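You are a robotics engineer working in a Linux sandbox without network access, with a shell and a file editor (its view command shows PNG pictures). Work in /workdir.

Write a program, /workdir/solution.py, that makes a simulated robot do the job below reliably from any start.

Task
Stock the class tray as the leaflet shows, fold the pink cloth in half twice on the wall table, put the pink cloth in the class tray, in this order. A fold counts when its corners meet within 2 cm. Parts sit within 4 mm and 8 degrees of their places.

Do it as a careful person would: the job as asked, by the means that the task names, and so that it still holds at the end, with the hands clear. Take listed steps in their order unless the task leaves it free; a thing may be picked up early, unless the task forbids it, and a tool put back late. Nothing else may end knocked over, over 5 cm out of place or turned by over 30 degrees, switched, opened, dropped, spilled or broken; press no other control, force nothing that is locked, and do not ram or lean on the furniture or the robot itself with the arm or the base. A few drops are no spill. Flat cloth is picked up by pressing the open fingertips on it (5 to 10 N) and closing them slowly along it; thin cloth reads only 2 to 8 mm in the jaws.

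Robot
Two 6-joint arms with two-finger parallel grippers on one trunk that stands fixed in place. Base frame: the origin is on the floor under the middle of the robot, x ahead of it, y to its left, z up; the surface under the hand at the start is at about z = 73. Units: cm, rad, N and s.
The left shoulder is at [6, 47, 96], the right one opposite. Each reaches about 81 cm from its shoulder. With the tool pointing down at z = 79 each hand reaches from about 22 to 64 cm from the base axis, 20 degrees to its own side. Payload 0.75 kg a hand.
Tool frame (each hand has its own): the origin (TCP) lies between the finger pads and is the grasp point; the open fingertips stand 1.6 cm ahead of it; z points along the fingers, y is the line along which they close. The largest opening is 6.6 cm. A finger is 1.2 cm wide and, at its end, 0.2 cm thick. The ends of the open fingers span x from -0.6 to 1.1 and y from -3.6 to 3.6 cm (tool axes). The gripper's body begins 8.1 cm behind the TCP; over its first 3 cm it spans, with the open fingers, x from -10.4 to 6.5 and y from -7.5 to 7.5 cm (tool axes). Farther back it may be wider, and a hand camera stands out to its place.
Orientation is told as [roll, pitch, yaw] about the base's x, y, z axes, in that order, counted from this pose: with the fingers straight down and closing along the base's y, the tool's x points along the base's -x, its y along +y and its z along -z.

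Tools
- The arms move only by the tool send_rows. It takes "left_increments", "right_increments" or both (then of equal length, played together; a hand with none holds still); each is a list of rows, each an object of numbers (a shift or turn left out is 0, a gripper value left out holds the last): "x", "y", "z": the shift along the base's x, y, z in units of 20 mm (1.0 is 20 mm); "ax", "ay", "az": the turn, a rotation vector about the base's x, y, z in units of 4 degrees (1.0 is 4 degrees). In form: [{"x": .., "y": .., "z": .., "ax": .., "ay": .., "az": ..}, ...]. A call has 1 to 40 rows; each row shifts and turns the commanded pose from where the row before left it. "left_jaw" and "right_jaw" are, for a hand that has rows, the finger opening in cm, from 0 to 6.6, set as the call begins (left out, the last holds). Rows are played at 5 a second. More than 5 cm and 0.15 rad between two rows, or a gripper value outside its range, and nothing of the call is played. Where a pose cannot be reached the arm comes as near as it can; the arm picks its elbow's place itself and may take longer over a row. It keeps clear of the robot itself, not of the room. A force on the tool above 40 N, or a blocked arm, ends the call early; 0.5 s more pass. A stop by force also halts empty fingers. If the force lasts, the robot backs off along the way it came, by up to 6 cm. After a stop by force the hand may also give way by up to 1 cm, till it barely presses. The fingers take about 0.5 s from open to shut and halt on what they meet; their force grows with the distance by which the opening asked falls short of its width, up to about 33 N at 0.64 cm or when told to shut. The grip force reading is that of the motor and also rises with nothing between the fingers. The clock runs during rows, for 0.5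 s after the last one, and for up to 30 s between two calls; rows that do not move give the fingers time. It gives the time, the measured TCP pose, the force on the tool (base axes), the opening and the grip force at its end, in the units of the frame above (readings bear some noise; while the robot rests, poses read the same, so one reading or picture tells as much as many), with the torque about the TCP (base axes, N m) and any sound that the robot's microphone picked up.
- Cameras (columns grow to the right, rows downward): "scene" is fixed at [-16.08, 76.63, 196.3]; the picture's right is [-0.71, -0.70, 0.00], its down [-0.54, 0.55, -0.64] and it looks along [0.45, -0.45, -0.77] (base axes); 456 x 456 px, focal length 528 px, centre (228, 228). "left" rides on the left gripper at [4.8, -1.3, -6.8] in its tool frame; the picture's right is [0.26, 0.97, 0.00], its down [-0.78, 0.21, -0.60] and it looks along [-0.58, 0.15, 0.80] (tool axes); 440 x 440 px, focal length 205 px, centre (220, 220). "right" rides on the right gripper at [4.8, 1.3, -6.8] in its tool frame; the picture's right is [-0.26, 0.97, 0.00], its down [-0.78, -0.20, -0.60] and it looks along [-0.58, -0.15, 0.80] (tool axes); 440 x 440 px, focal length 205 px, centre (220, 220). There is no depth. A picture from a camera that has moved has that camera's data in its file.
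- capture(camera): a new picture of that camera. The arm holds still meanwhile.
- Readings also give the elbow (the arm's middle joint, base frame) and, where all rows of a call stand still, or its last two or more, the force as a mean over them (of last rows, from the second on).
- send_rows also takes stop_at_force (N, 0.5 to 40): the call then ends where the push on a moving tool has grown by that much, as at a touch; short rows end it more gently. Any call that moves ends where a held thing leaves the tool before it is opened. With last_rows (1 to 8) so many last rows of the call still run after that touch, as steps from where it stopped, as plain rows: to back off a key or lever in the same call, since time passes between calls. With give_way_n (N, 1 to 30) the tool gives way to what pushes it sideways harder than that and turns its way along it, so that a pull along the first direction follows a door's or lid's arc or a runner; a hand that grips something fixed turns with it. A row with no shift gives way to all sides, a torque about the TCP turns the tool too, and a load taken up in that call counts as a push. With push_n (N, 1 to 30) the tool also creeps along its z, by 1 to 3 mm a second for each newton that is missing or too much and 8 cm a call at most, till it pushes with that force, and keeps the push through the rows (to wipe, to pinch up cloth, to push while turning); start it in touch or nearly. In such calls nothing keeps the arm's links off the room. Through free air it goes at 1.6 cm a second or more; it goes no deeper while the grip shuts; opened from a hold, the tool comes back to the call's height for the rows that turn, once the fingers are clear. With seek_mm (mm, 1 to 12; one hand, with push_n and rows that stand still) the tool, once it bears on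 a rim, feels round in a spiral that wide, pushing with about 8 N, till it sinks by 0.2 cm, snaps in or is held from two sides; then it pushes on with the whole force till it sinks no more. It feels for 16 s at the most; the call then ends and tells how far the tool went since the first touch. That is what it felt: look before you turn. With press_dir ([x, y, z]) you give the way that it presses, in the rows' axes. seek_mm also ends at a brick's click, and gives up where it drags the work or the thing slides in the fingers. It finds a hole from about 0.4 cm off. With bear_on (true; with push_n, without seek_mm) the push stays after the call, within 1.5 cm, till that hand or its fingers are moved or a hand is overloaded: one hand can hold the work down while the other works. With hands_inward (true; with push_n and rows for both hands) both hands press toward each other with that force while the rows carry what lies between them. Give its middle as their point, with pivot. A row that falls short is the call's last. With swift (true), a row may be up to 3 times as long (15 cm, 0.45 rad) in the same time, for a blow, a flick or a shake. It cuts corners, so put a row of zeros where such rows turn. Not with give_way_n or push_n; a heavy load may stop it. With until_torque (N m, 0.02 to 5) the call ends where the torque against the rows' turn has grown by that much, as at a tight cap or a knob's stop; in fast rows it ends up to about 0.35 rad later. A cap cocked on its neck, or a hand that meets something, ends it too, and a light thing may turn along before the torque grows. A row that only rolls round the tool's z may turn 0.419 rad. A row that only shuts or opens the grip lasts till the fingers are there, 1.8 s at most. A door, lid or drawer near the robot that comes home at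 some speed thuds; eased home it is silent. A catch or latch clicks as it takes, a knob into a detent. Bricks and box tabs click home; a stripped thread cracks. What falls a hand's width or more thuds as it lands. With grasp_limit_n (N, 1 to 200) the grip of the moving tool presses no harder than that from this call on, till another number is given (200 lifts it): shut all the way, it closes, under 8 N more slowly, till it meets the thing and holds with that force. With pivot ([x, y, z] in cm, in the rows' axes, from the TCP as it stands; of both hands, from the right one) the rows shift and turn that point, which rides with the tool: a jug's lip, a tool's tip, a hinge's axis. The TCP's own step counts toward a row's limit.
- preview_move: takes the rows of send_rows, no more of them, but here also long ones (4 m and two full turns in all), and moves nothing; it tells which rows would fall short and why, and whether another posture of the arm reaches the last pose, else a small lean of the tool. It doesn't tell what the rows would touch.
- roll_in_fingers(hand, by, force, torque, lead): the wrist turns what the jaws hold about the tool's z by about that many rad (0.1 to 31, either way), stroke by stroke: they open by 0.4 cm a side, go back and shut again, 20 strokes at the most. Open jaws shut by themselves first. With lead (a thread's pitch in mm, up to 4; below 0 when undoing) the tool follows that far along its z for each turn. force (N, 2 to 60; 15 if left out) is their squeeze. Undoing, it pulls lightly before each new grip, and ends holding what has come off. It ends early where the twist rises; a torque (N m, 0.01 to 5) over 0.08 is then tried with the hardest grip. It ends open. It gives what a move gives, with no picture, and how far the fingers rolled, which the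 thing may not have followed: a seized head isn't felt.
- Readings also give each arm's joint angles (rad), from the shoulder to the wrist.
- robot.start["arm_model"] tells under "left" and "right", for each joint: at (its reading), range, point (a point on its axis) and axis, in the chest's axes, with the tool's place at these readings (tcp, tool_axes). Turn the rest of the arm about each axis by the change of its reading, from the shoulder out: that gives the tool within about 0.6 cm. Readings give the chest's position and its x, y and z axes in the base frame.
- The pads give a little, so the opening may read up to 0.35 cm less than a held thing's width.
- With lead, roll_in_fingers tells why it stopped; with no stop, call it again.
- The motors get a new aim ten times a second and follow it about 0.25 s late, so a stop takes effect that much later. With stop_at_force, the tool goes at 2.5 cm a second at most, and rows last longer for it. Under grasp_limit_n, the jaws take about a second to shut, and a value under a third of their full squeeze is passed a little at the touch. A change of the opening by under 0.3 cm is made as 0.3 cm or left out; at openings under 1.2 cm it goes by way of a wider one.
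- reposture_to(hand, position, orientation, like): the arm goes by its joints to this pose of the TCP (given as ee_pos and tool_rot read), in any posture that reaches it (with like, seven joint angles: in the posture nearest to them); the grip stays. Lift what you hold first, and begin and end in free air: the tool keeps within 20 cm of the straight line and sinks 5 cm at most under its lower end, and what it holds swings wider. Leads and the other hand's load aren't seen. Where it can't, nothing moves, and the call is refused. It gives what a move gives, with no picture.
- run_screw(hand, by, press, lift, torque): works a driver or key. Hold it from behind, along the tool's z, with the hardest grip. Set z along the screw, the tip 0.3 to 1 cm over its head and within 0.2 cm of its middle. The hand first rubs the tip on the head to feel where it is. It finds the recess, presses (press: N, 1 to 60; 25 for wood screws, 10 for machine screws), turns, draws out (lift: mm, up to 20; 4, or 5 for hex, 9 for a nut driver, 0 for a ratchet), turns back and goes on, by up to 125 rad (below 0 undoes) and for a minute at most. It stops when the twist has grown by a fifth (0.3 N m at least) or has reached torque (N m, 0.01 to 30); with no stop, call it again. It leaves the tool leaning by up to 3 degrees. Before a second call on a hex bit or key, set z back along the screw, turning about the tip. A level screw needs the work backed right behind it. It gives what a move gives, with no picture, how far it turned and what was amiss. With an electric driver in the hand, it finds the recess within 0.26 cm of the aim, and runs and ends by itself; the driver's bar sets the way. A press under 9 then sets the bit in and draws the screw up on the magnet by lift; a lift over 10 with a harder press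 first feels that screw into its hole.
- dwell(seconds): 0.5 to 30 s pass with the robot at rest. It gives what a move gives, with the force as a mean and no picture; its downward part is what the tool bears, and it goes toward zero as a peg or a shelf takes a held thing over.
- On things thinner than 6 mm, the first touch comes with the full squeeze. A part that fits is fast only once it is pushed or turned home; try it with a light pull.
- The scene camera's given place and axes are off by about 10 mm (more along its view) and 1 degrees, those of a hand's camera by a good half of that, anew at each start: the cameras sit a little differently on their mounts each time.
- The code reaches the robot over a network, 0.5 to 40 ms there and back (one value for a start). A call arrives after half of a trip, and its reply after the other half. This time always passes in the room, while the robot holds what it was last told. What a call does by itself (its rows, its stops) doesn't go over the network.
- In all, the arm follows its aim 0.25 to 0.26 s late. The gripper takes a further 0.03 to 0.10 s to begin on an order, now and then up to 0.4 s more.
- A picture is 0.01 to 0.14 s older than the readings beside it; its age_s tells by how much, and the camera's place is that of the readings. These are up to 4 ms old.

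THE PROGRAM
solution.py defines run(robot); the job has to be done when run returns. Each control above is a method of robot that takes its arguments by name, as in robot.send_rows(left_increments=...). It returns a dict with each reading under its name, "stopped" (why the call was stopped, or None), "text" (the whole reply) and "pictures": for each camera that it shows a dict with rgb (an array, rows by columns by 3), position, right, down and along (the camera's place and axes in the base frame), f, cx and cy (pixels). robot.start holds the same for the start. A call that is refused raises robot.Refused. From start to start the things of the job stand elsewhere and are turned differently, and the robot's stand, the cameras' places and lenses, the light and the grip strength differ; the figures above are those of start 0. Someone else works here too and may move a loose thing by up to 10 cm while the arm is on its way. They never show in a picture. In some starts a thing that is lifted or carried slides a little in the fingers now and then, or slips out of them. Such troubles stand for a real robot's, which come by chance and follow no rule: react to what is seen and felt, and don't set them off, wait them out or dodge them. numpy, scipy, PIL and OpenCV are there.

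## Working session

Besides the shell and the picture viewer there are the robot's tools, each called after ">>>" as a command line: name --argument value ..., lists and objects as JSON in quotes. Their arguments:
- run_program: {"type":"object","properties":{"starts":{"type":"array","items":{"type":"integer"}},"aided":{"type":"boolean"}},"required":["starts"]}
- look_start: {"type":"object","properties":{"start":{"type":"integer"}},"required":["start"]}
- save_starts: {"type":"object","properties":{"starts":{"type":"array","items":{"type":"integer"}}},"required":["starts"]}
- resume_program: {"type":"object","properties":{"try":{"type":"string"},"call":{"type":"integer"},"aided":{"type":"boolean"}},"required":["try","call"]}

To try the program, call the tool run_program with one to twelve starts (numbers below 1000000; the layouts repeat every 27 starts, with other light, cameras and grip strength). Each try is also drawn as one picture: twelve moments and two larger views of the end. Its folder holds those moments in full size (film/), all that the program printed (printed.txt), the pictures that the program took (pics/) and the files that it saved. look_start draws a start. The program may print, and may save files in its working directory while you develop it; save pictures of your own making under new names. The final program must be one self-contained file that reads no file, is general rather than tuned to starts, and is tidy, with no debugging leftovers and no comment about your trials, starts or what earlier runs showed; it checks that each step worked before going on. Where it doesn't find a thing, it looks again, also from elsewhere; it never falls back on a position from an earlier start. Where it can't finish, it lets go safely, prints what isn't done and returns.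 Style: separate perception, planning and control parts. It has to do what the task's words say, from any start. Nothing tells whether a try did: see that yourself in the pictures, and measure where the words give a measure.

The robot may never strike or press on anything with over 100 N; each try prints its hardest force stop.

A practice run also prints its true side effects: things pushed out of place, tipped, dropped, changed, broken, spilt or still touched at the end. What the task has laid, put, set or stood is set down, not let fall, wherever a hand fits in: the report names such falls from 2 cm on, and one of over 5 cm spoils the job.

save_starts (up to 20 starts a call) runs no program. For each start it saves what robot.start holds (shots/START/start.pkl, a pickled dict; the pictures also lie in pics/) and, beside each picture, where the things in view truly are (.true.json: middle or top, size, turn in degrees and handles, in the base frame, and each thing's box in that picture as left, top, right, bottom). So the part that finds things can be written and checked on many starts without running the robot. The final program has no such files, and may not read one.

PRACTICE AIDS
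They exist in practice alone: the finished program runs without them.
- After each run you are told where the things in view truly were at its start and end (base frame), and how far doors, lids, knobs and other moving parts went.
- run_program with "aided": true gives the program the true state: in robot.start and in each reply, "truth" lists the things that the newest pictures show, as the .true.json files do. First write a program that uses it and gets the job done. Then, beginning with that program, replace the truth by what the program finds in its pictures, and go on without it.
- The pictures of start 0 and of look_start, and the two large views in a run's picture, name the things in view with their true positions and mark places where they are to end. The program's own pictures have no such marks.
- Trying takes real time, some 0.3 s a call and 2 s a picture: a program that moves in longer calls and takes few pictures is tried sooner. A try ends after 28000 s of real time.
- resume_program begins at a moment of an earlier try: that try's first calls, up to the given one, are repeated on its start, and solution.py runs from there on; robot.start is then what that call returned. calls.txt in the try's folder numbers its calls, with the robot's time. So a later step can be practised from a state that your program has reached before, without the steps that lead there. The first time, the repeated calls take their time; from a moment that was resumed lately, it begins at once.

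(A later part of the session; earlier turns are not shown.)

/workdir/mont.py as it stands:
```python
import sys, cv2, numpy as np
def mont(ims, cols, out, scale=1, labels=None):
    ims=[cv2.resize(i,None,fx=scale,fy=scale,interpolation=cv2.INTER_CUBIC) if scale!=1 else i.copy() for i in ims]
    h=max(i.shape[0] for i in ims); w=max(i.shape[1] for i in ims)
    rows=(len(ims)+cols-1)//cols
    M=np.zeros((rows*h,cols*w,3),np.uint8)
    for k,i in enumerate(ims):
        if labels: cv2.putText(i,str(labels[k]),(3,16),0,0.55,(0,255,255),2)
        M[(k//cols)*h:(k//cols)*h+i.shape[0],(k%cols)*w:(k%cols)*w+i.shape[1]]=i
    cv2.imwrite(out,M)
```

```bash
cd /workdir && for s in 0 2 4; do tail -n +2 runs/014_start$s/out.txt | sed 's/array//g;s/  */ /g' | cut -c1-200; echo; done; cat > ml.py <<'E'
import sys,glob,cv2,os
from mont import mont
# ml.py run last-n cols scale
fs=[]
for d in sorted(glob.glob(f'runs/{sys.argv[1]}*')):
    fs+=[f for f in sorted(glob.glob(f'{d}/pics/*.png'),key=lambda f:int(os.path.basename(f).split('_')[0])) if len(sys.argv)<6 or sys.argv[5] not in f][-int(sys.argv[2]):]
mont([cv2.imread(f) for f in fs],int(sys.argv[3]),'v/m.png',float(sys.argv[4]),[f.split('/')[1][9:]+':'+os.path.basename(f)[:-4] for f in fs])
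E
python ml.py 014 5 5 0.75
```

```text
offs [-0.43 0.06 -0.22 1.56 0.63 3.87] [-0.2 0.1 -0.36 0.62 0.84 0.74] corners [ 35.28 19.18 34.89 -13.81 62.58 -13.89 63.16 18.56] 35.4 19.5 73.1 | 35.0 -13.7 73.1 | 62.6 -13.5 73.1 | 63.2 18.7 73.1 
pressed [(([-0.02, 0.14, -0.05]), 10.0, -0.0), (([-0.07, 0.06, -0.09]), 10.3, -0.1)]
 level [(0.11, 9.9), (-0.12, 10.5)]
 level [(0.11, 10.3), (0.12, 7.7)]
shut [(([ 0.1 , 0.12, -0.04]), 0.22, 13.1), (([ 0.1 , 0.06, -0.08]), 0.22, 17.7)]
lift [(0.22, 13.0), (0.22, 18.3)] 39.8 20.3 73.1 | 38.5 -13.7 73.1 | 58.6 -14.1 73.1 | 59.5 19.1 73.1 top 78.0 open 0.75 spread 39.2
laid 54 43.6 12.2 73.1 | 42.6 -20.6 74.9 | 43.2 -20.3 74.6 | 44.1 11.6 73.1 top 77.2 open 0.47 spread 32.9
n 58

offs [ 0.55 -0.04 -0.14 -2.1 1.42 0.12] [ 1.16 0.51 -0.52 -0.87 -1.94 1.86] corners [35.42 25.97 33.9 -7.16 61.44 -8.07 63.2 24.23] 35.8 25.7 73.1 | 33.9 -7.5 73.1 | 61.6 -8.4 73.1 | 63.6 23.6 73.1 to
pressed [(([-0.01, -0.12, 0.14]), 13.3, 0.2), (([ 0.28, 0.23, -0.1 ]), 7.0, -0.7)]
 level [(0.07, 7.5), (0.42, 7.7)]
 level [(0.07, 10.0), (0.03, 11.7)]
shut [(([ 0.15, -0.16, 0.12]), 0.19, 33.2), (([ 0.37, 0.72, -0.15]), 0.53, 5.0)]
lift [(0.19, 33.0), (0.17, 33.6)] 39.7 26.1 73.1 | 38.2 -7.8 73.1 | 61.4 -7.6 73.1 | 58.8 25.5 73.1 top 77.7 open 0.81 spread 40.1
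laid 54 38.3 31.0 75.6 | 36.9 -2.1 73.5 | 36.0 -1.4 73.1 | 39.0 30.2 74.7 top 75.6 open 0.48 spread 33.2
n 58

offs [-1.11 -0.17 0.04 2.5 1.27 -2.04] [ 0.22 0.33 -0.56 -0.49 1.06 1.47] corners [34.24 24.66 33.87 -8.54 61.53 -8.56 62.15 23.91] 34.5 24.7 73.1 | 34.1 -8.5 73.1 | 61.8 -8.3 73.1 | 62.3 23.9 73.1 to
pressed [(([0.06, 0.07, 0.07]), 11.3, 0.4), (([-0.06, -0.02, -0.04]), 9.7, 0.1)]
 level [(0.08, 7.6), (0.09, 8.7)]
 level [(0.08, 8.4), (-0.03, 8.7)]
shut [(([0.32, 0.09, 0.02]), 0.23, 18.3), (([ 0.01, 0.32, -0.05]), 0.2, 11.9)]
lift [(0.23, 18.0), (0.2, 11.7)] 39.0 25.3 73.1 | 38.0 -8.6 73.1 | 57.9 -8.8 73.1 | 58.8 24.3 73.1 top 78.4 open 0.75 spread 39.0
laid 54 42.9 11.2 73.1 | 44.1 -21.4 74.5 | 44.8 -21.0 74.2 | 43.4 10.5 73.1 top 76.9 open 0.47 spread 32.7
n 58
```

View /workdir/v/m.png

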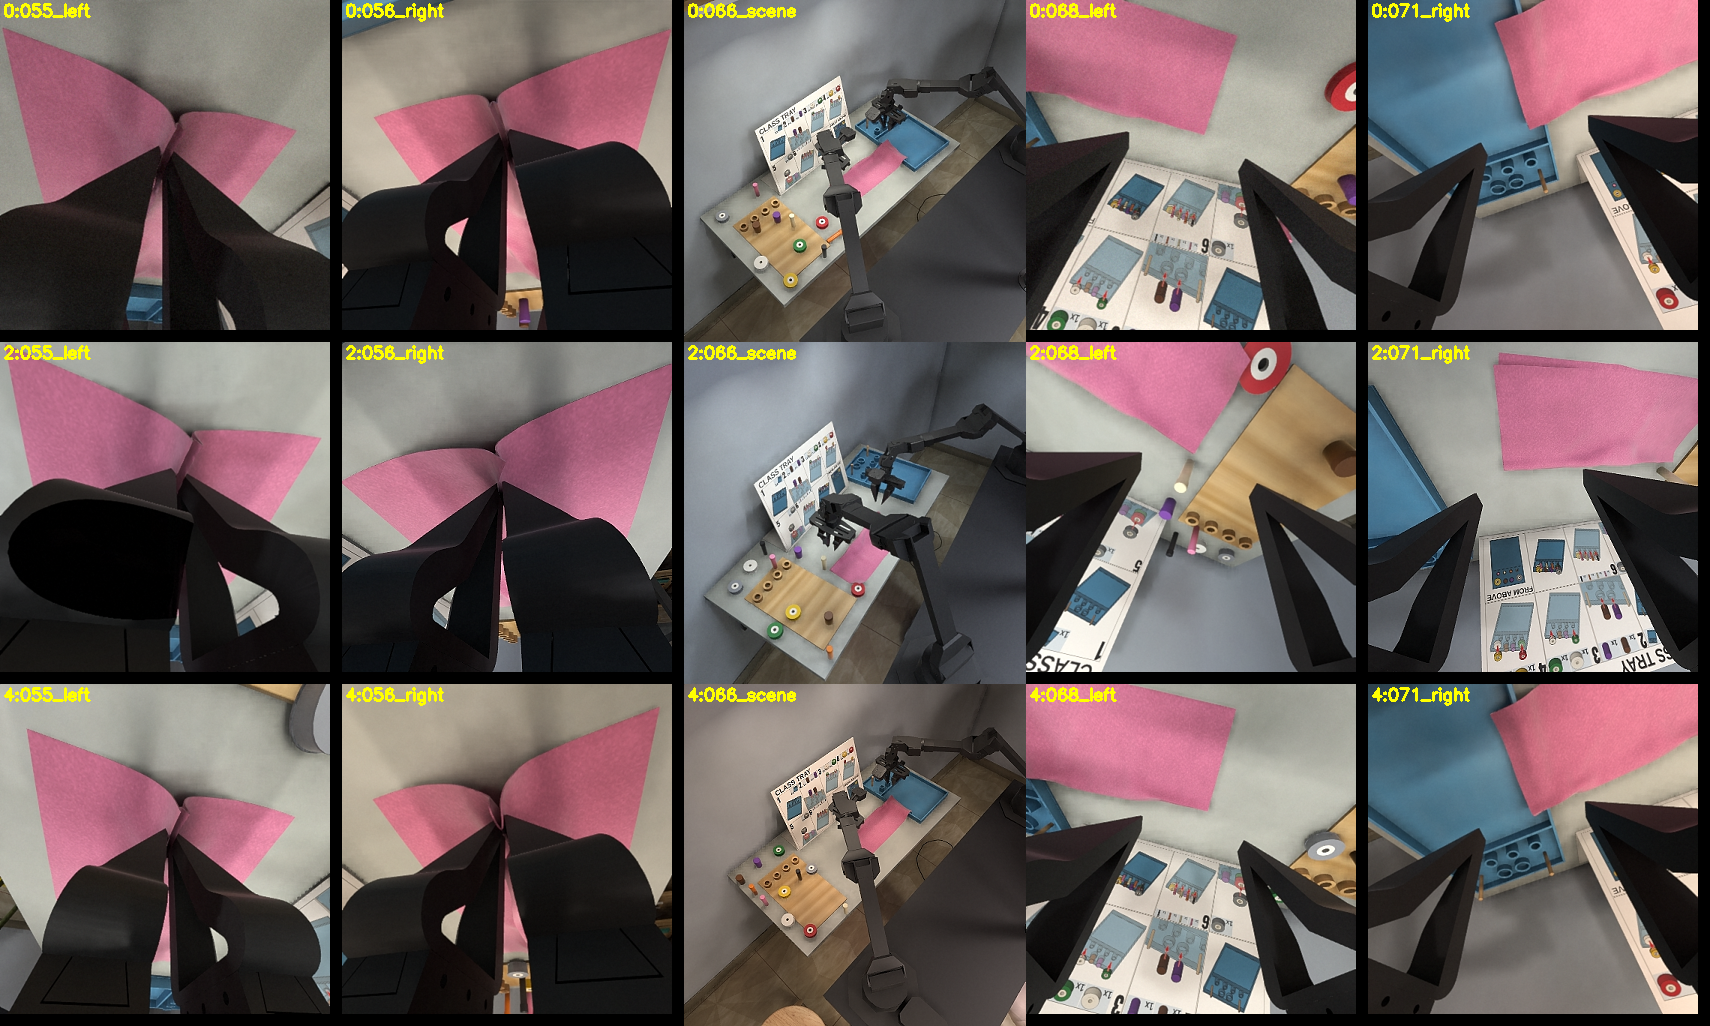

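```bash
cd /workdir && ls && wc -l src/*.py exp/*.py && cat src/a_head.py
```

```text
ba.py
base.py
build.py
em.py
em2.py
em3.py
em4.py
exp
fing.py
k0.py
kin.py
lag.py
lag2.py
ld.py
ld2.py
lib.py
mc.py
ml.py
mont.py
mp.py
pics
runs
shots
solution.py
src
start0
t0.py
t1.py
t2.py
trayfit.py
v
  161 src/a_head.py
  156 src/b_view.py
  127 src/c_cloth.py
  172 src/m_arm.py
   45 exp/cl.py
   42 exp/cl2.py
   26 exp/collect.py
   61 exp/common.py
   59 exp/fold1.py
   89 exp/fold2.py
   62 exp/fold3.py
   24 exp/fold4.py
   25 exp/p2.py
   17 exp/p3.py
 1066 total
"""Stock the class tray as the leaflet shows, fold the pink cloth twice and lay it in the tray.

Units are cm and rad in the robot's base frame. The file has five parts: geometry, perception,
planning, control and the job itself.
"""
from collections import namedtuple
from dataclasses import dataclass, field, replace
from math import acos, atan2, ceil, cos, degrees, hypot, pi, radians, sin

import cv2
import numpy as np
from numpy.linalg import norm
from scipy.ndimage import map_coordinates
from scipy.optimize import least_squares, linear_sum_assignment
from scipy.spatial.transform import Rotation

TABLE_Z = 73.0
UP = np.array([0.0, 0.0, 1.0])


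class Trouble(Exception):
    """A step did not work."""


# ======================================================================================
# Geometry
# ======================================================================================

def rot(vector):
    return cv2.Rodrigues(np.asarray(vector, float))[0]


def rot_vector(matrix):
    return Rotation.from_matrix(matrix).as_rotvec()


def rot_y(angle):
    return np.array([[cos(angle), 0, sin(angle)], [0, 1, 0], [-sin(angle), 0, cos(angle)]])


def rot_z(angle):
    return np.array([[cos(angle), -sin(angle), 0], [sin(angle), cos(angle), 0], [0, 0, 1]])


def unit(vectors):
    return vectors / np.maximum(norm(vectors, axis=-1, keepdims=True), 1e-9)


def wrap(angle):
    return (angle + pi) % (2 * pi) - pi


def heading(angle):
    return np.array([cos(angle), sin(angle), 0.0])


def bearing(vector):
    return atan2(vector[1], vector[0])


def angle_between(a, b):
    return acos(np.clip(unit(a) @ unit(b), -1, 1))


class Pose:
    """A place p with axes R (columns). `a @ b` chains poses, `a(points)` maps points."""

    def __init__(self, p, R=np.eye(3)):
        self.p, self.R = np.array(p, float), np.array(R, float)

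    def __matmul__(self, other):
        return Pose(self(other.p), self.R @ other.R)

    def __call__(self, points):
        return np.asarray(points, float) @ self.R.T + self.p

    def local(self, points):
        return (np.asarray(points, float) - self.p) @ self.R

    def inverse(self):
        return Pose(-self.p @ self.R, self.R.T)

    def shifted(self, shift):
        return Pose(self.p + shift, self.R)

    def turned(self, vector, about=None):
        about = self.p if about is None else about
        turn = rot(vector)
        return Pose(about + turn @ (self.p - about), turn @ self.R)

    def toward(self, other, share):
        turn = rot(rot_vector(other.R @ self.R.T) * share)
        return Pose(self.p + (other.p - self.p) * share, turn @ self.R)

    def gap(self, other):
        return norm(other.p - self.p), norm(rot_vector(other.R @ self.R.T))


def tool_axes(azimuth, lean=0.0, roll=0.0):
    """Fingers down, leaning outward by `lean` toward `azimuth` and rolled about themselves."""
    return rot_z(azimuth) @ rot_y(pi - lean) @ rot_z(-roll)


class Kinematics:
    """One arm: waist, shoulder, elbow and a three-joint wrist."""

    UPPER_ARM, FOREARM, HAND = (5.955, 30.0), 30.0, 19.97
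    LOW = np.array([-3.0, -1.78, 0.06, -3.0, -1.8, -3.0])
    HIGH = np.array([3.0, 1.2, 3.07, 3.0, 2.16, 3.0])

    def __init__(self, side):
        self.sign = 1 if side == "right" else -1
        self.shoulder = np.array([6.0, -47.0 * self.sign, 96.0])

    def joints(self, q):
        """The elbow, the wrist and the tool's pose."""
        upper = rot_z(self.sign * q[0]) @ rot_y(q[1])
        lower = upper @ rot_y(q[2])
        hand = lower @ rot_z(self.sign * q[3]) @ rot_y(q[4]) @ rot_z(self.sign * q[5])
        elbow = self.shoulder + upper @ [self.UPPER_ARM[0], 0, self.UPPER_ARM[1]]
        wrist = elbow + lower[:, 2] * self.FOREARM
        return elbow, wrist, Pose(wrist + hand[:, 2] * self.HAND, hand)

    def forward(self, q):
        return self.joints(q)[2]

    def wrist_range(self, pose):
        return norm(pose.p - self.HAND * pose.R[:, 2] - self.shoulder)

    def inverse(self, pose, near=None):
        """The elbow-up joint angles of a pose; beyond reach, those of the stretched arm."""
        w = pose.p - self.HAND * pose.R[:, 2] - self.shoulder
        upper, bend = hypot(*self.UPPER_ARM), atan2(*self.UPPER_ARM)
        span = np.clip(norm(w), 5.0, upper + self.FOREARM - 1e-3)
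        inner = acos((upper ** 2 + span ** 2 - self.FOREARM ** 2) / (2 * upper * span))
        q1 = atan2(hypot(w[0], w[1]), w[2]) - inner - bend
        q2 = acos((span ** 2 - upper ** 2 - self.FOREARM ** 2) / (2 * upper * self.FOREARM)) + bend
        m = (rot_z(bearing(w)) @ rot_y(q1 + q2)).T @ pose.R
        q3, q4, q5 = atan2(m[1, 2], m[0, 2]), acos(np.clip(m[2, 2], -1, 1)), atan2(m[2, 1], -m[2, 0])
        signs = np.array([self.sign, 1, 1, self.sign, 1, self.sign])
        both = signs * wrap(np.array([[bearing(w), q1, q2, q3, q4, q5],
                                      [bearing(w), q1, q2, q3 + pi, -q4, q5 + pi]]))
        if near is None:
            return both[0]
        return both[np.argmin(norm(both - near, axis=1))]

    def reaches(self, pose, spare=1.0):
        q = self.inverse(pose)
        within = (q > self.LOW).all() and (q < self.HIGH).all()
        return within and self.wrist_range(pose) < hypot(*self.UPPER_ARM) + self.FOREARM - spare

    def weight_torques(self, q):
        """Rough torques (N m) of the arm's own weight about the shoulder and the elbow."""
        elbow, wrist, tool = self.joints(q)
        out = heading(self.sign * q[0])
        masses = ((0.7 * elbow + 0.3 * self.shoulder, 0.8), (0.35 * elbow + 0.65 * wrist, 0.73),
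                  (0.55 * wrist + 0.45 * tool.p, 0.72))
        return np.array([sum(0.0981 * m * (p - joint) @ out for p, m in masses[first:])
                         for first, joint in enumerate((self.shoulder, elbow))])
```

```bash
cd /workdir && cat src/b_view.py src/m_arm.py
```

```text
# ======================================================================================
# Perception: pictures, edges and the hand cameras
# ======================================================================================

class View:
    """A picture with the camera's pose (axes: right, down, along) and the pixels that can be used."""

    def __init__(self, picture, gains=1.0):
        self.rgb = cv2.GaussianBlur(picture["rgb"].astype(np.float32), (0, 0), 0.7) * np.float32(gains)
        self.camera = Pose(picture["position"], np.c_[picture["right"], picture["down"], picture["along"]])
        self.f = picture["f"]
        self.centre = np.array([picture["cx"], picture["cy"]]) - 0.5
        self.free = np.zeros(self.rgb.shape[:2], np.uint8)
        self.free[3:-3, 3:-3] = 1
        self.q = self.tool = None

    def project(self, points):
        local = self.camera.local(points)
        return local[..., :2] / np.maximum(local[..., 2:], 0.05) * self.f + self.centre

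    def rays(self, pixels):
        flat = (np.asarray(pixels, float) - self.centre) / self.f
        return np.concatenate([flat, np.ones_like(flat[..., :1])], -1) @ self.camera.R.T

    def on_level(self, pixels, z):
        rays = self.rays(pixels)
        return self.camera.p + rays * ((z - self.camera.p[2]) / np.minimum(rays[..., 2:], -0.02))

    def sample(self, pixels, image=None, method=cv2.INTER_LINEAR):
        image = self.rgb if image is None else image
        grid = np.clip(pixels, -9, 999).astype(np.float32)
        if grid.size == 0:
            return np.zeros(grid.shape[:-1] + image.shape[2:], image.dtype)
        values = cv2.remap(image, grid.reshape(-1, grid.shape[-2], 2), None, method, borderMode=cv2.BORDER_REPLICATE)
        return values.reshape(grid.shape[:-1] + image.shape[2:])

    def sees(self, pixels):
        return self.sample(pixels, self.free, cv2.INTER_NEAREST) > 0

    def normals(self, points, tangents, toward):
        """Pixels of edge points and the edges' normals in the picture, on the side of `toward`."""
        pixels = self.project(points)
        along = unit(self.project(points + 0.01 * tangents) - pixels)
        normals = np.c_[-along[:, 1], along[:, 0]]
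        side = ((self.project(points + 0.01 * toward) - pixels) * normals).sum(1, keepdims=True)
        return pixels, np.where(side < 0, -normals, normals)

    def profiles(self, pixels, normals, reach, image=None):
        """The picture along each normal, at half-pixel steps from -reach - 1 to reach + 1."""
        steps = np.arange(-reach - 1, reach + 1.01, 0.5)
        line = pixels[:, None] + normals[:, None] * steps[:, None]
        beside = (normals[:, ::-1] * [-1, 1])[:, None]
        return sum(self.sample(line + k * beside, image) for k in (-1, 0, 1)) / 3

    def slopes(self, points, normals):
        """How many pixels each point moves along its normal for each cm that it shifts."""
        local = self.camera.local(points)
        depth = np.maximum(local[:, 2:], 0.5)
        inward = -(normals * local[:, :2]).sum(1, keepdims=True) / depth
        return np.c_[normals, inward] * self.f / depth @ self.camera.R.T


def rises(profiles):
    return profiles[:, 2:] - profiles[:, :-2]


def peaks(scores, spread=None):
    """Offset (pixels) and height of the peak in each row of scores; `spread` favours near ones."""
    steps = (np.arange(scores.shape[1]) - (scores.shape[1] - 1) / 2) / 2
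    weighted = scores if spread is None else scores * np.exp(-0.5 * (steps / spread) ** 2)
    best = np.argmax(weighted[:, 1:-1], 1) + 1
    before, at, after = (scores[np.arange(len(best)), best + k] for k in (-1, 0, 1))
    between = np.clip(0.5 * (before - after) / np.minimum(before - 2 * at + after, -1e-6), -1, 1)
    return steps[best] + 0.5 * between, at


def robust_step(slopes, misses, weights, scale, stiffness, pull):
    """The parameter step that explains the misses, with outliers damped and a spring toward `pull`."""
    step, spring = np.zeros(slopes.shape[1]), np.diag(np.square(stiffness))
    for width in (4 * scale, 2 * scale, scale, scale):
        w = weights / (1 + ((misses - slopes @ step) / width) ** 2)
        step = np.linalg.solve(slopes.T @ (slopes * w[:, None]) + spring, slopes.T @ (w * misses) + spring @ pull)
    return step


def chroma(rgb):
    """Log ratios of red and of blue to green; they change little with the light's strength."""
    logs = np.log(rgb + np.float32(6))
    return logs[..., 0] - logs[..., 1], logs[..., 2] - logs[..., 1]


class HandCamera:
    """Knows where one hand's camera truly sits, from the sight of its own fingers."""

    FAR_EDGE, NEAR_EDGE = np.array([-0.352, 0.094, -1.0]), np.array([0.21, 0.413, -1.0])

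    def __init__(self, kinematics):
        self.kinematics = kinematics
        self.told = self.mount = None
        self.gains = np.ones(3)

    @staticmethod
    def tip_corners(side, width):
        return (np.array([-0.192, side * (width / 2 + 0.01), 1.615]),
                np.array([0.775, side * (width / 2 + 0.01), 1.605]),
                np.array([0.775, side * (width / 2 + 0.236), 1.605]))

    def finger_edges(self, width):
        edges = []
        for side in (1, -1):
            far, inner, outer = self.tip_corners(side, width)
            far_edge, near_edge = self.FAR_EDGE * [1, side, 1], self.NEAR_EDGE * [1, side, 1]
            edges += [(far + t * far_edge, far_edge, [-1, 0, 0]) for t in np.linspace(0.3, 4.5, 12)]
            edges += [(outer + t * near_edge, near_edge, [1, 0, 0]) for t in np.linspace(0.3, 2.0, 8)]
            edges += [(far + t * (inner - far), inner - far, [0, 0, 1]) for t in np.linspace(0.25, 0.75, 4)]
        return [np.array(column, float) for column in zip(*edges)]

    def find_mount(self, pictures, tools, width):
        """Fit the mount to the outline of the open fingers in pictures taken at the read tool poses."""
        views = [View(picture) for picture in pictures]
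        mounts = [tool.inverse() @ view.camera for tool, view in zip(tools, views)]
        self.told = Pose(np.mean([m.p for m in mounts], 0), Rotation.from_matrix([m.R for m in mounts]).mean().as_matrix())
        view = views[0]
        brightness = np.median([v.rgb.mean(2) for v in views], 0).astype(np.float32)
        points, tangents, outward = self.finger_edges(width)
        error = np.zeros(6)
        for reach in (30, 30, 20, 12, 7, 4, 2, 2):
            view.camera = Pose(self.told.p + error[:3], rot(error[3:]) @ self.told.R)
            pixels, normals = view.normals(points, tangents, outward)
            misses, strength = peaks(rises(view.profiles(pixels, normals, reach, brightness)))
            slopes = -view.slopes(points, normals)
            slopes = np.c_[slopes, np.cross(points - view.camera.p, slopes)]
            weights = np.clip((strength - 5) / 15, 0, 1) * view.sees(pixels)
            error += robust_step(slopes, misses, weights, max(0.3, reach / 3), [0.5] * 3 + [60] * 3, -error)
        self.mount = Pose(self.told.p + error[:3], rot(error[3:]) @ self.told.R)
        return np.median(abs(misses)) < 0.6

    def view(self, picture, q, offsets, width):
        view = View(picture, self.gains)
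        view.q = self.kinematics.inverse(view.camera @ self.told.inverse(), q)
        self.place(view, offsets)
        hidden = np.zeros_like(view.free)
        for side in (1, -1):
            far, inner, outer = self.tip_corners(side, width)
            flip = np.array([1, side, 1])
            bulge = outer + flip * np.array([[0.9, 1.8, -4.2], [1.3, 3.6, -4.6], [1.2, 5.5, -5.5], [-1.5, 5.5, -8.0]])
            outline = np.vstack([far, inner, outer, far + 9.5 * flip * self.FAR_EDGE, inner + [1.0, 0, -5.0], bulge])
            cv2.fillConvexPoly(hidden, cv2.convexHull(view.project(view.tool(outline)).astype(np.int32)), 1)
        view.free &= 1 - cv2.dilate(hidden, np.ones((7, 7), np.uint8))
        return view

    def place(self, view, offsets):
        view.tool = self.kinematics.forward(view.q + offsets)
        view.camera = view.tool @ self.mount


# ======================================================================================
# Control
# ======================================================================================

TOOL_DOWN = np.diag([-1.0, 1.0, -1.0])
ROW_SHIFT, ROW_TURN = 2.0, radians(4.0)


class Lag:
    """How far each soft joint trails its command, learnt while the arm works."""

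    FRICTION = np.radians([0.15, 0.6, 0.3, 0.25, 0.3, 0.3])
    PER_TORQUE = np.radians([0.0, 0.06, 0.04, 0.0, 0.0, 0.0])
    SAG = np.radians([0.0, -0.13, -0.12, 0.0, 0.0, 0.0])

    def __init__(self, kinematics):
        self.kinematics = kinematics
        prior = np.stack([np.zeros(6), self.SAG, self.FRICTION, self.PER_TORQUE], 1)
        self.normal = np.tile(np.diag([0.1, 10.0, 0.5, 30.0]), (6, 1, 1))
        self.moment = np.einsum("jab,jb->ja", self.normal, prior)
        self.weights = prior

    def features(self, q, way):
        load = np.r_[0, self.kinematics.weight_torques(q), 0, 0, 0]
        return np.stack([np.ones(6), load, way, way * abs(load)], 1)

    def expected(self, q, way):
        return (self.features(q, way) * self.weights).sum(1)

    def learn(self, q, way, lag, moved):
        x = self.features(q, way) * moved[:, None]
        self.normal += x[:, :, None] * x[:, None, :]
        self.moment += x * lag[:, None]
        self.weights = np.linalg.solve(self.normal, self.moment[..., None])[..., 0]


class Arm:
    """Moves one hand to true poses, allowing for joint friction and joint offsets."""

    def __init__(self, robot, side):
        self.robot, self.side = robot, side
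        self.kinematics = Kinematics(side)
        self.camera = HandCamera(self.kinematics)
        self.lag = Lag(self.kinematics)
        self.offsets = np.zeros(6)
        self.way = np.zeros(6)
        self.q = np.array(robot.start[side + "_joint angles"])[[0, 1, 3, 4, 5, 6]]
        self.take(robot.start)
        self.aim = self.q.copy()
        self.aim_known = False

    def take(self, reply):
        turn = Rotation.from_euler("xyz", reply[self.side + "_tool_rot"]).as_matrix()
        self.read = Pose(reply[self.side + "_ee_pos"], turn @ TOOL_DOWN)
        self.q = self.kinematics.inverse(self.read, self.q)
        self.width = reply[self.side + "_width"]
        self.force = np.array(reply[self.side + "_contact_force"])
        self.reply = reply

    @property
    def pose(self):
        return self.kinematics.forward(self.q + self.offsets)

    def angles(self, pose, near=None):
        """The joint readings at which the tool truly has this pose."""
        return self.kinematics.inverse(pose, (self.q if near is None else near) + self.offsets) - self.offsets

    def jump(self, pose):
        """Go to a pose through free air by the joints; the command is exactly known afterwards."""
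        q = self.kinematics.inverse(pose) - self.offsets
        self.way = np.sign(q - self.q)
        aim = q + self.lag.expected(q, self.way)
        goal = self.kinematics.forward(aim)
        orientation = Rotation.from_matrix(goal.R @ TOOL_DOWN).as_euler("xyz")
        self.take(self.robot.reposture_to(hand=self.side, position=goal.p.tolist(), orientation=orientation.tolist(),
                                          like=np.insert(aim, 2, 0.0).tolist()))
        self.aim, self.aim_known = aim, True

    def trace(self, poses, step):
        """Joint angles along straight lines through the poses, easing out at the end."""
        here, q, angles = self.pose, self.q, []
        for pose in poses:
            shift, turn = here.gap(pose)
            count = max(1, ceil(shift / step), ceil(turn / (0.035 * step)))
            for share in np.arange(1, count + 1) / count:
                q = self.angles(here.toward(pose, share), q)
                angles.append(q)
            here = pose
        before = angles[-2] if len(angles) > 1 else self.q
        if abs(q - before).max() > 0.02:
            angles.insert(-1, 0.25 * before + 0.75 * q)
        return angles

    def aims(self, angles):
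        """Commands that lead each joint by its friction in the way that it turns."""
        aims, last = [], self.q.copy()
        for q in angles:
            turning = abs(q - last) > radians(0.1)
            self.way = np.where(turning, np.sign(q - last), self.way)
            last = np.where(turning, q, last)
            aims.append(q + self.lag.expected(q, self.way))
        return aims

    def rows(self, aims):
        rows, here = [], self.kinematics.forward(self.aim)
        for aim in aims:
            pose = self.kinematics.forward(aim)
            shift, turn = here.gap(pose)
            count = max(1, ceil(shift / 4.8), ceil(turn / 0.145))
            values = np.r_[(pose.p - here.p) / ROW_SHIFT, rot_vector(pose.R @ here.R.T) / ROW_TURN] / count
            rows += [dict(zip(("x", "y", "z", "ax", "ay", "az"), values.tolist()))] * count
            here = pose
        self.aim = aims[-1]
        return rows

    def send(self, rows, jaw=None, **options):
        for first in range(0, len(rows), 40):
            call = {self.side + "_increments": rows[first:first + 40], **options}
            if jaw is not None:
                call[self.side + "_jaw"] = float(jaw)
            self.take(self.robot.send_rows(**call))
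            if self.reply["stopped"]:
                self.guess_aim(0.0)
                return False
        return True

    def guess_aim(self, friction=1.0):
        """Reckon the command from the readings after a call has changed it by itself."""
        self.aim = self.q + friction * self.lag.expected(self.q, self.way)
        self.aim_known = False

    def move(self, *poses, step=3.0, jaw=None):
        start = self.q
        done = self.send(self.rows(self.aims(self.trace(poses, step))), jaw)
        if done and self.aim_known:
            moved = (self.q - start) * self.way > radians(1.0)
            self.lag.learn(self.q, self.way, self.aim - self.q, moved)
        return done

    def jaws(self, width, rows=2, **options):
        self.send([{}] * rows, width, **options)
        return self.width

    def picture(self):
        return self.robot.capture(camera=self.side)["pictures"][self.side]

    def look(self):
        return self.camera.view(self.picture(), self.q, self.offsets, self.width)


def move_together(arms, paths, **options):
    """Move both hands along paths with equally many close poses."""
    rows = []
    for arm, path in zip(arms, paths):
        angles = [arm.q]
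        for pose in path:
            angles.append(arm.angles(pose, angles[-1]))
        rows.append(arm.rows(arm.aims(angles[1:])))
    count = max(map(len, rows))
    rows = [r + [{}] * (count - len(r)) for r in rows]
    for first in range(0, count, 40):
        reply = arms[0].robot.send_rows(**{arm.side + "_increments": r[first:first + 40] for arm, r in zip(arms, rows)},
                                        **options)
        for arm in arms:
            arm.take(reply)
            if reply["stopped"]:
                arm.guess_aim(0.0)
        if reply["stopped"]:
            return False
    return True
```

```bash
cd /workdir && cat exp/common.py exp/cl.py exp/cl2.py exp/fold4.py
```

```text
import pickle,os,time
np.set_printoptions(precision=2,suppress=True,linewidth=170)
LOG=[];OUT=open('out.txt','w')
def say(*a): print(*a,file=OUT,flush=True)
class Rec:
    def __init__(s,robot): s.r=robot; s.start=robot.start; s.Refused=robot.Refused; s.last=robot.start; s.truth=robot.start.get('truth'); s.tag=''; s.n=0
    def __getattr__(s,name):
        def call(**k):
            r=getattr(s.r,name)(**k); s.n+=1
            if name=='capture':
                (c,p),=r['pictures'].items(); s.truth=r.get('truth')
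                LOG.append(dict(p,cam=c,tag=s.tag,n=s.n,truth=s.truth,state={k:v for k,v in s.last.items() if k not in('pictures','truth','text')}))
            else:
                s.last=r
                if r.get('stopped'): say('STOP',s.n,r['stopped'][:200])
            return r
        return call
def save(**k): pickle.dump(dict(caps=LOG,**k),open('log.pkl','wb'))
def lookpose(arm,x,y,z,daz=0,lean=0,roll=0):
    az=bearing(np.array([x,y,0])-arm.kinematics.shoulder)
    return Pose([x,y,z],tool_axes(az+radians(daz),radians(lean),radians(roll)))
def park(a): a.move(Pose([32,-45*a.kinematics.sign,98],tool_axes(0)),step=4)
def calibrate(robot):
    L,R=Arm(robot,'left'),Arm(robot,'right');cs=[]
    for a in(L,R): a.jump(Pose([32,-45*a.kinematics.sign,100],tool_axes(0)))
    robot.tag='cloth'
    for a in(L,R):
        s=a.kinematics.sign;P=[];T=[];Q=[]
        for x,y,z,daz,lean,roll in [(32,-14,100,0,0,-20),(36,-4,102,0,10,-55),(42,2,100,0,25,-20),(45,0,96,-35,25,35),(40,-8,90,30,10,-70),(38,-12,90,0,-10,20),(28,-20,88,0,25,0)]:
            a.move(lookpose(a,x,y*s,z,daz*s,lean,roll*s)); P.append(a.picture());T.append(a.read);Q.append(a.q)
        park(a)
        a.camera.find_mount(P,T,a.width)
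        a.camera.gains=table_gains([a.camera.view(p,q,a.offsets,a.width) for p,q in zip(P,Q)])
        a.offsets,c,sp=find_offsets(a.camera,[a.camera.view(p,q,a.offsets,a.width) for p,q in zip(P,Q)]);cs.append(c)
    k=min(range(4),key=lambda k:norm(np.roll(cs[1],k,0)-cs[0]));cs[1]=np.roll(cs[1],k,0)
    w=waist_offsets([L.kinematics.shoulder,R.kinematics.shoulder],cs)
    for i,a in enumerate((L,R)):
        a.offsets[0]=w[i]*a.kinematics.sign; cs[i]=a.kinematics.shoulder+(cs[i]-a.kinematics.shoulder)@rot_z(w[i]).T
    c=(cs[0]+cs[1])/2; m=c.mean(0)
    c=np.array([c[np.argmax((c-m)@[sx,sy,0])] for sx,sy in((-1,1),(-1,-1),(1,-1),(1,1))])
    say('offs',np.degrees(L.offsets),np.degrees(R.offsets),'corners',c[:,:2].ravel(),tcloth(robot))
    return L,R,c
def tcloth(robot):
    t=[t for t in robot.truth or [] if t['name']=='pink cloth']
    return (np.array(t[0]['own_corners']).ravel(),t[0]['top_z'],t[0]['lies_open']) if t else None
def scene(robot,tag):
    robot.tag=tag; robot.capture(camera='scene'); say(tag,robot.n,tcloth(robot))
def startno(robot):
    for i in range(31):
        s=pickle.load(open(f'/workdir/shots/{i}/start.pkl','rb'))
        if norm(np.array(s['left_ee_pos'])-robot.start['left_ee_pos'])<.3 and norm(np.array(s['right_ee_pos'])-robot.start['right_ee_pos'])<.3: return i
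    return -1
def reachpose(a,p,least=0):
    az=bearing(p-a.kinematics.shoulder)
    for lean in range(least,70,2):
        P=Pose(p,tool_axes(az,radians(lean)))
        if a.kinematics.reaches(P,2): return P
def tcloth(robot):
    t=[t for t in robot.truth or [] if t['name']=='pink cloth']
    if not t: return None
    c=np.array(t[0]['own_corners']);return ' | '.join(' '.join(map(str,p)) for p in c)+f" top {t[0]['top_z']} open {t[0]['lies_open']} spread {norm(c[:,None]-c,axis=2).max():.1f}"
TIP=np.array([0.29,0,1.6])
def tippose(p,R): return Pose(p-R@TIP,R)
def fitpose(a,p,head,least=0,roll=0,spare=1.5):
    rad=bearing(p-a.kinematics.shoulder);best=None
    for off in range(0,50,5):
        h=head+np.sign(wrap(rad-head))*min(radians(off),abs(wrap(rad-head)))
        for lean in range(least,52,3):
            Rt=tool_axes(h,radians(lean),roll)
            if all(a.kinematics.reaches(tippose(p+UP*z,Rt),spare) for z in(0,16)):
                c=off+.5*lean
                if best is None or c<best[0]: best=(c,Rt,off,lean)
                break
    if best is None: say('no pose',a.side,p);return tool_axes(rad,.8,roll)
    return best[1]
def both(arms,rows,jaw=None,**k):
    for a in arms:
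        k[a.side+'_increments']=[{}]*rows
        if jaw is not None: k[a.side+'_jaw']=jaw
    r=arms[0].robot.send_rows(**k)
    for a in arms:a.take(r)
def glide(arms,goals,step=1.5):
    n=max(max(2,ceil(a.pose.gap(g)[0]/step),ceil(a.pose.gap(g)[1]/.08)) for a,g in zip(arms,goals))
    return move_together(arms,[[a.pose.toward(g,s) for s in np.arange(1,n+1)/n] for a,g in zip(arms,goals)])
def pinch(arms,poses,w,force=6):
    robot=arms[0].robot
    for a,P in zip(arms,poses): a.move(P.shifted(UP*2),jaw=w);a.move(P.shifted(UP*.5),step=1)
    both(arms,3,push_n=force,press_dir=[0,0,-1]);say('pressed',[(a.pose.p-P.p,a.force[2]) for a,P in zip(arms,poses)])
    both(arms,10,0,push_n=force,press_dir=[0,0,-1],grasp_limit_n=6);both(arms,2,0,grasp_limit_n=200)
    say('shut',[(a.pose.p-P.p,a.width,a.reply[a.side+'_gripper_force']) for a,P in zip(arms,poses)])
    for a in arms:a.look()
    glide(arms,[a.pose.shifted(UP*3) for a in arms],1)
    for a in arms:a.guess_aim()
    say('lift',[(a.width,a.reply[a.side+'_gripper_force']) for a in arms])
def holdpose(a,p,head,way,tilt):
    T=rot(np.cross(UP,way)*tilt)
    for lean in range(0,55,3):
        P=tippose(p,T@tool_axes(head,radians(lean)))
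        if a.kinematics.reaches(P,1.5): return P
    say('no pose',a.side,p);return P
def setup(robot,ol,orr):
    L,R=Arm(robot,'left'),Arm(robot,'right');L.offsets=np.radians(ol);R.offsets=np.radians(orr)
    return L,R
def raw(robot,cam): robot.capture(camera=cam)
def own(robot):
    robot.capture(camera='scene');return np.array([t for t in robot.truth if t['name']=='pink cloth'][0]['own_corners'])
def tr_(robot,name,key):
    no=robot.no%27
    import json,glob
    for f in sorted(glob.glob(f'/workdir/shots/{no}/pics/*.true.json')):
        for t in json.load(open(f))['things']:
            if t['name']==name and key in t: return t
def level(arms,force):
    for k in range(2):
        rows={}
        for a in arms:
            t=a.pose.R[2,1];ax=unit(a.pose.R[:,0]*[1,1,0]);v=-np.sign(np.cross(ax,a.pose.R[:,1])[2])*ax*np.clip(2*t,-.03,.03)*(abs(t)>.002)/ROW_TURN
            rows[a.side+'_increments']=[dict(ax=v[0],ay=v[1]),{},{}]
        r=arms[0].robot.send_rows(**rows,push_n=force,press_dir=[0,0,-1])
        for a in arms:a.take(r)
        say(' level',[(round(degrees(a.pose.R[2,1]),2),a.force[2].item()) for a in arms])
def pinch(arms,poses,w,force=6):
    robot=arms[0].robot
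    for a,P in zip(arms,poses): a.move(P.shifted(UP*2),jaw=w);a.move(P.shifted(UP*.4),step=1)
    both(arms,3,push_n=force,press_dir=[0,0,-1]);say('pressed',[(a.pose.p-P.p,a.force[2].item(),round(degrees(a.pose.R[2,1]),1)) for a,P in zip(arms,poses)])
    level(arms,force)
    both(arms,14,0,push_n=force,press_dir=[0,0,-1],grasp_limit_n=6);both(arms,2,0,grasp_limit_n=200)
    say('shut',[(a.pose.p-P.p,a.width,a.reply[a.side+'_gripper_force']) for a,P in zip(arms,poses)])
    glide(arms,[a.pose.shifted(UP*4) for a in arms],1)
    for a in arms:a.guess_aim();a.look()
    say('lift',[(a.width,a.reply[a.side+'_gripper_force']) for a in arms],tcloth(robot))
def lay(arms,length,end,way,heads,tilt,drag=3,top_ok=1.5):
    robot=arms[0].robot
    glide(arms,[a.pose.shifted(UP*(73+length+top_ok+1.5-a.pose(TIP)[2])) for a in arms])
    A=[holdpose(a,e-way*(length+drag)+UP*(length+3),h,way,0) for a,e,h in zip(arms,end,heads)]
    B=[holdpose(a,e+UP*1.3,h,way,tilt) for a,e,h in zip(arms,end,heads)]
    glide(arms,A);both(arms,4)
    paths=[]
    for e,Pa,Pb in zip(end,A,B):
        path=[]
        for s in np.linspace(0,1,25)[1:]:
            d=s*(length+drag);z=np.interp(d,[0,1.5,4.5,length+drag],[length+1.5,length-1.2,length-2.8,1.3])
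            path.append(tippose(e-way*(length+drag-d)+UP*z,Pa.toward(Pb,s).R))
        paths.append(path)
    move_together(arms,paths)
    if norm(arms[0].pose.p-paths[0][-1].p)>2: say(arms[0].reply['text'][:400])
    both(arms,3,2.5)
    glide(arms,[a.pose.shifted(way*3.5+UP*.3) for a in arms],1);glide(arms,[a.pose.shifted(UP*8) for a in arms],2);scene(robot,'laid')
def run(robot):
    robot=Rec(robot)
    try: go(robot)
    finally: save()
def go(robot):
    robot.no=no=startno(robot);say(no)
    L,R,c=calibrate(robot);arms=(L,R)
    NL,NR,FR,FL=c;yaw=bearing(FL+FR-NL-NR);ex=heading(yaw);ey=np.cross(UP,ex);w,f=6.6,5
    poses=[]
    for a,s in((L,1),(R,-1)):
        g=((NL+FL)/2 if s>0 else (NR+FR)/2)-s*ey*2.5
        P=holdpose(a,g,yaw-s*pi/2,ex,0)
        a.move(P.shifted(UP*10));poses.append(P)
    pinch(arms,poses,w,f)
    tt=tr_(robot,'class tray','top');ty=radians(tt['yaw']+90);ex=heading(ty);ey=np.cross(UP,ex);comp=np.array(tt['top'])*[1,1,0]+UP*73.1
    rim=no in(0,4)
    span=norm((L.pose(TIP)-R.pose(TIP))[:2])-.2
    if rim: mid=comp+ex*5+ey*(11-2.5+16.3);ends=[mid+ey*span/2,mid-ey*span/2+UP*2]
    else:
        ex=heading(0);ey=np.cross(UP,ex);xe={2:33.15,7:28.2}[no];mid=np.array([xe+15,comp[1]+11.5+12+16.65,73.1]);ends=[mid+ey*span/2,mid-ey*span/2]
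    lay(arms,13.85-w/2+.5,ends,ex,[ty*rim-pi/2,ty*rim+pi/2],0)
    for a in arms:
        a.move(lookpose(a,mid[0]-5,mid[1]-a.kinematics.sign*16,90,0,15,-35*a.kinematics.sign),jaw=6.6);robot.tag='strip';a.look()
    say('n',robot.n)
```

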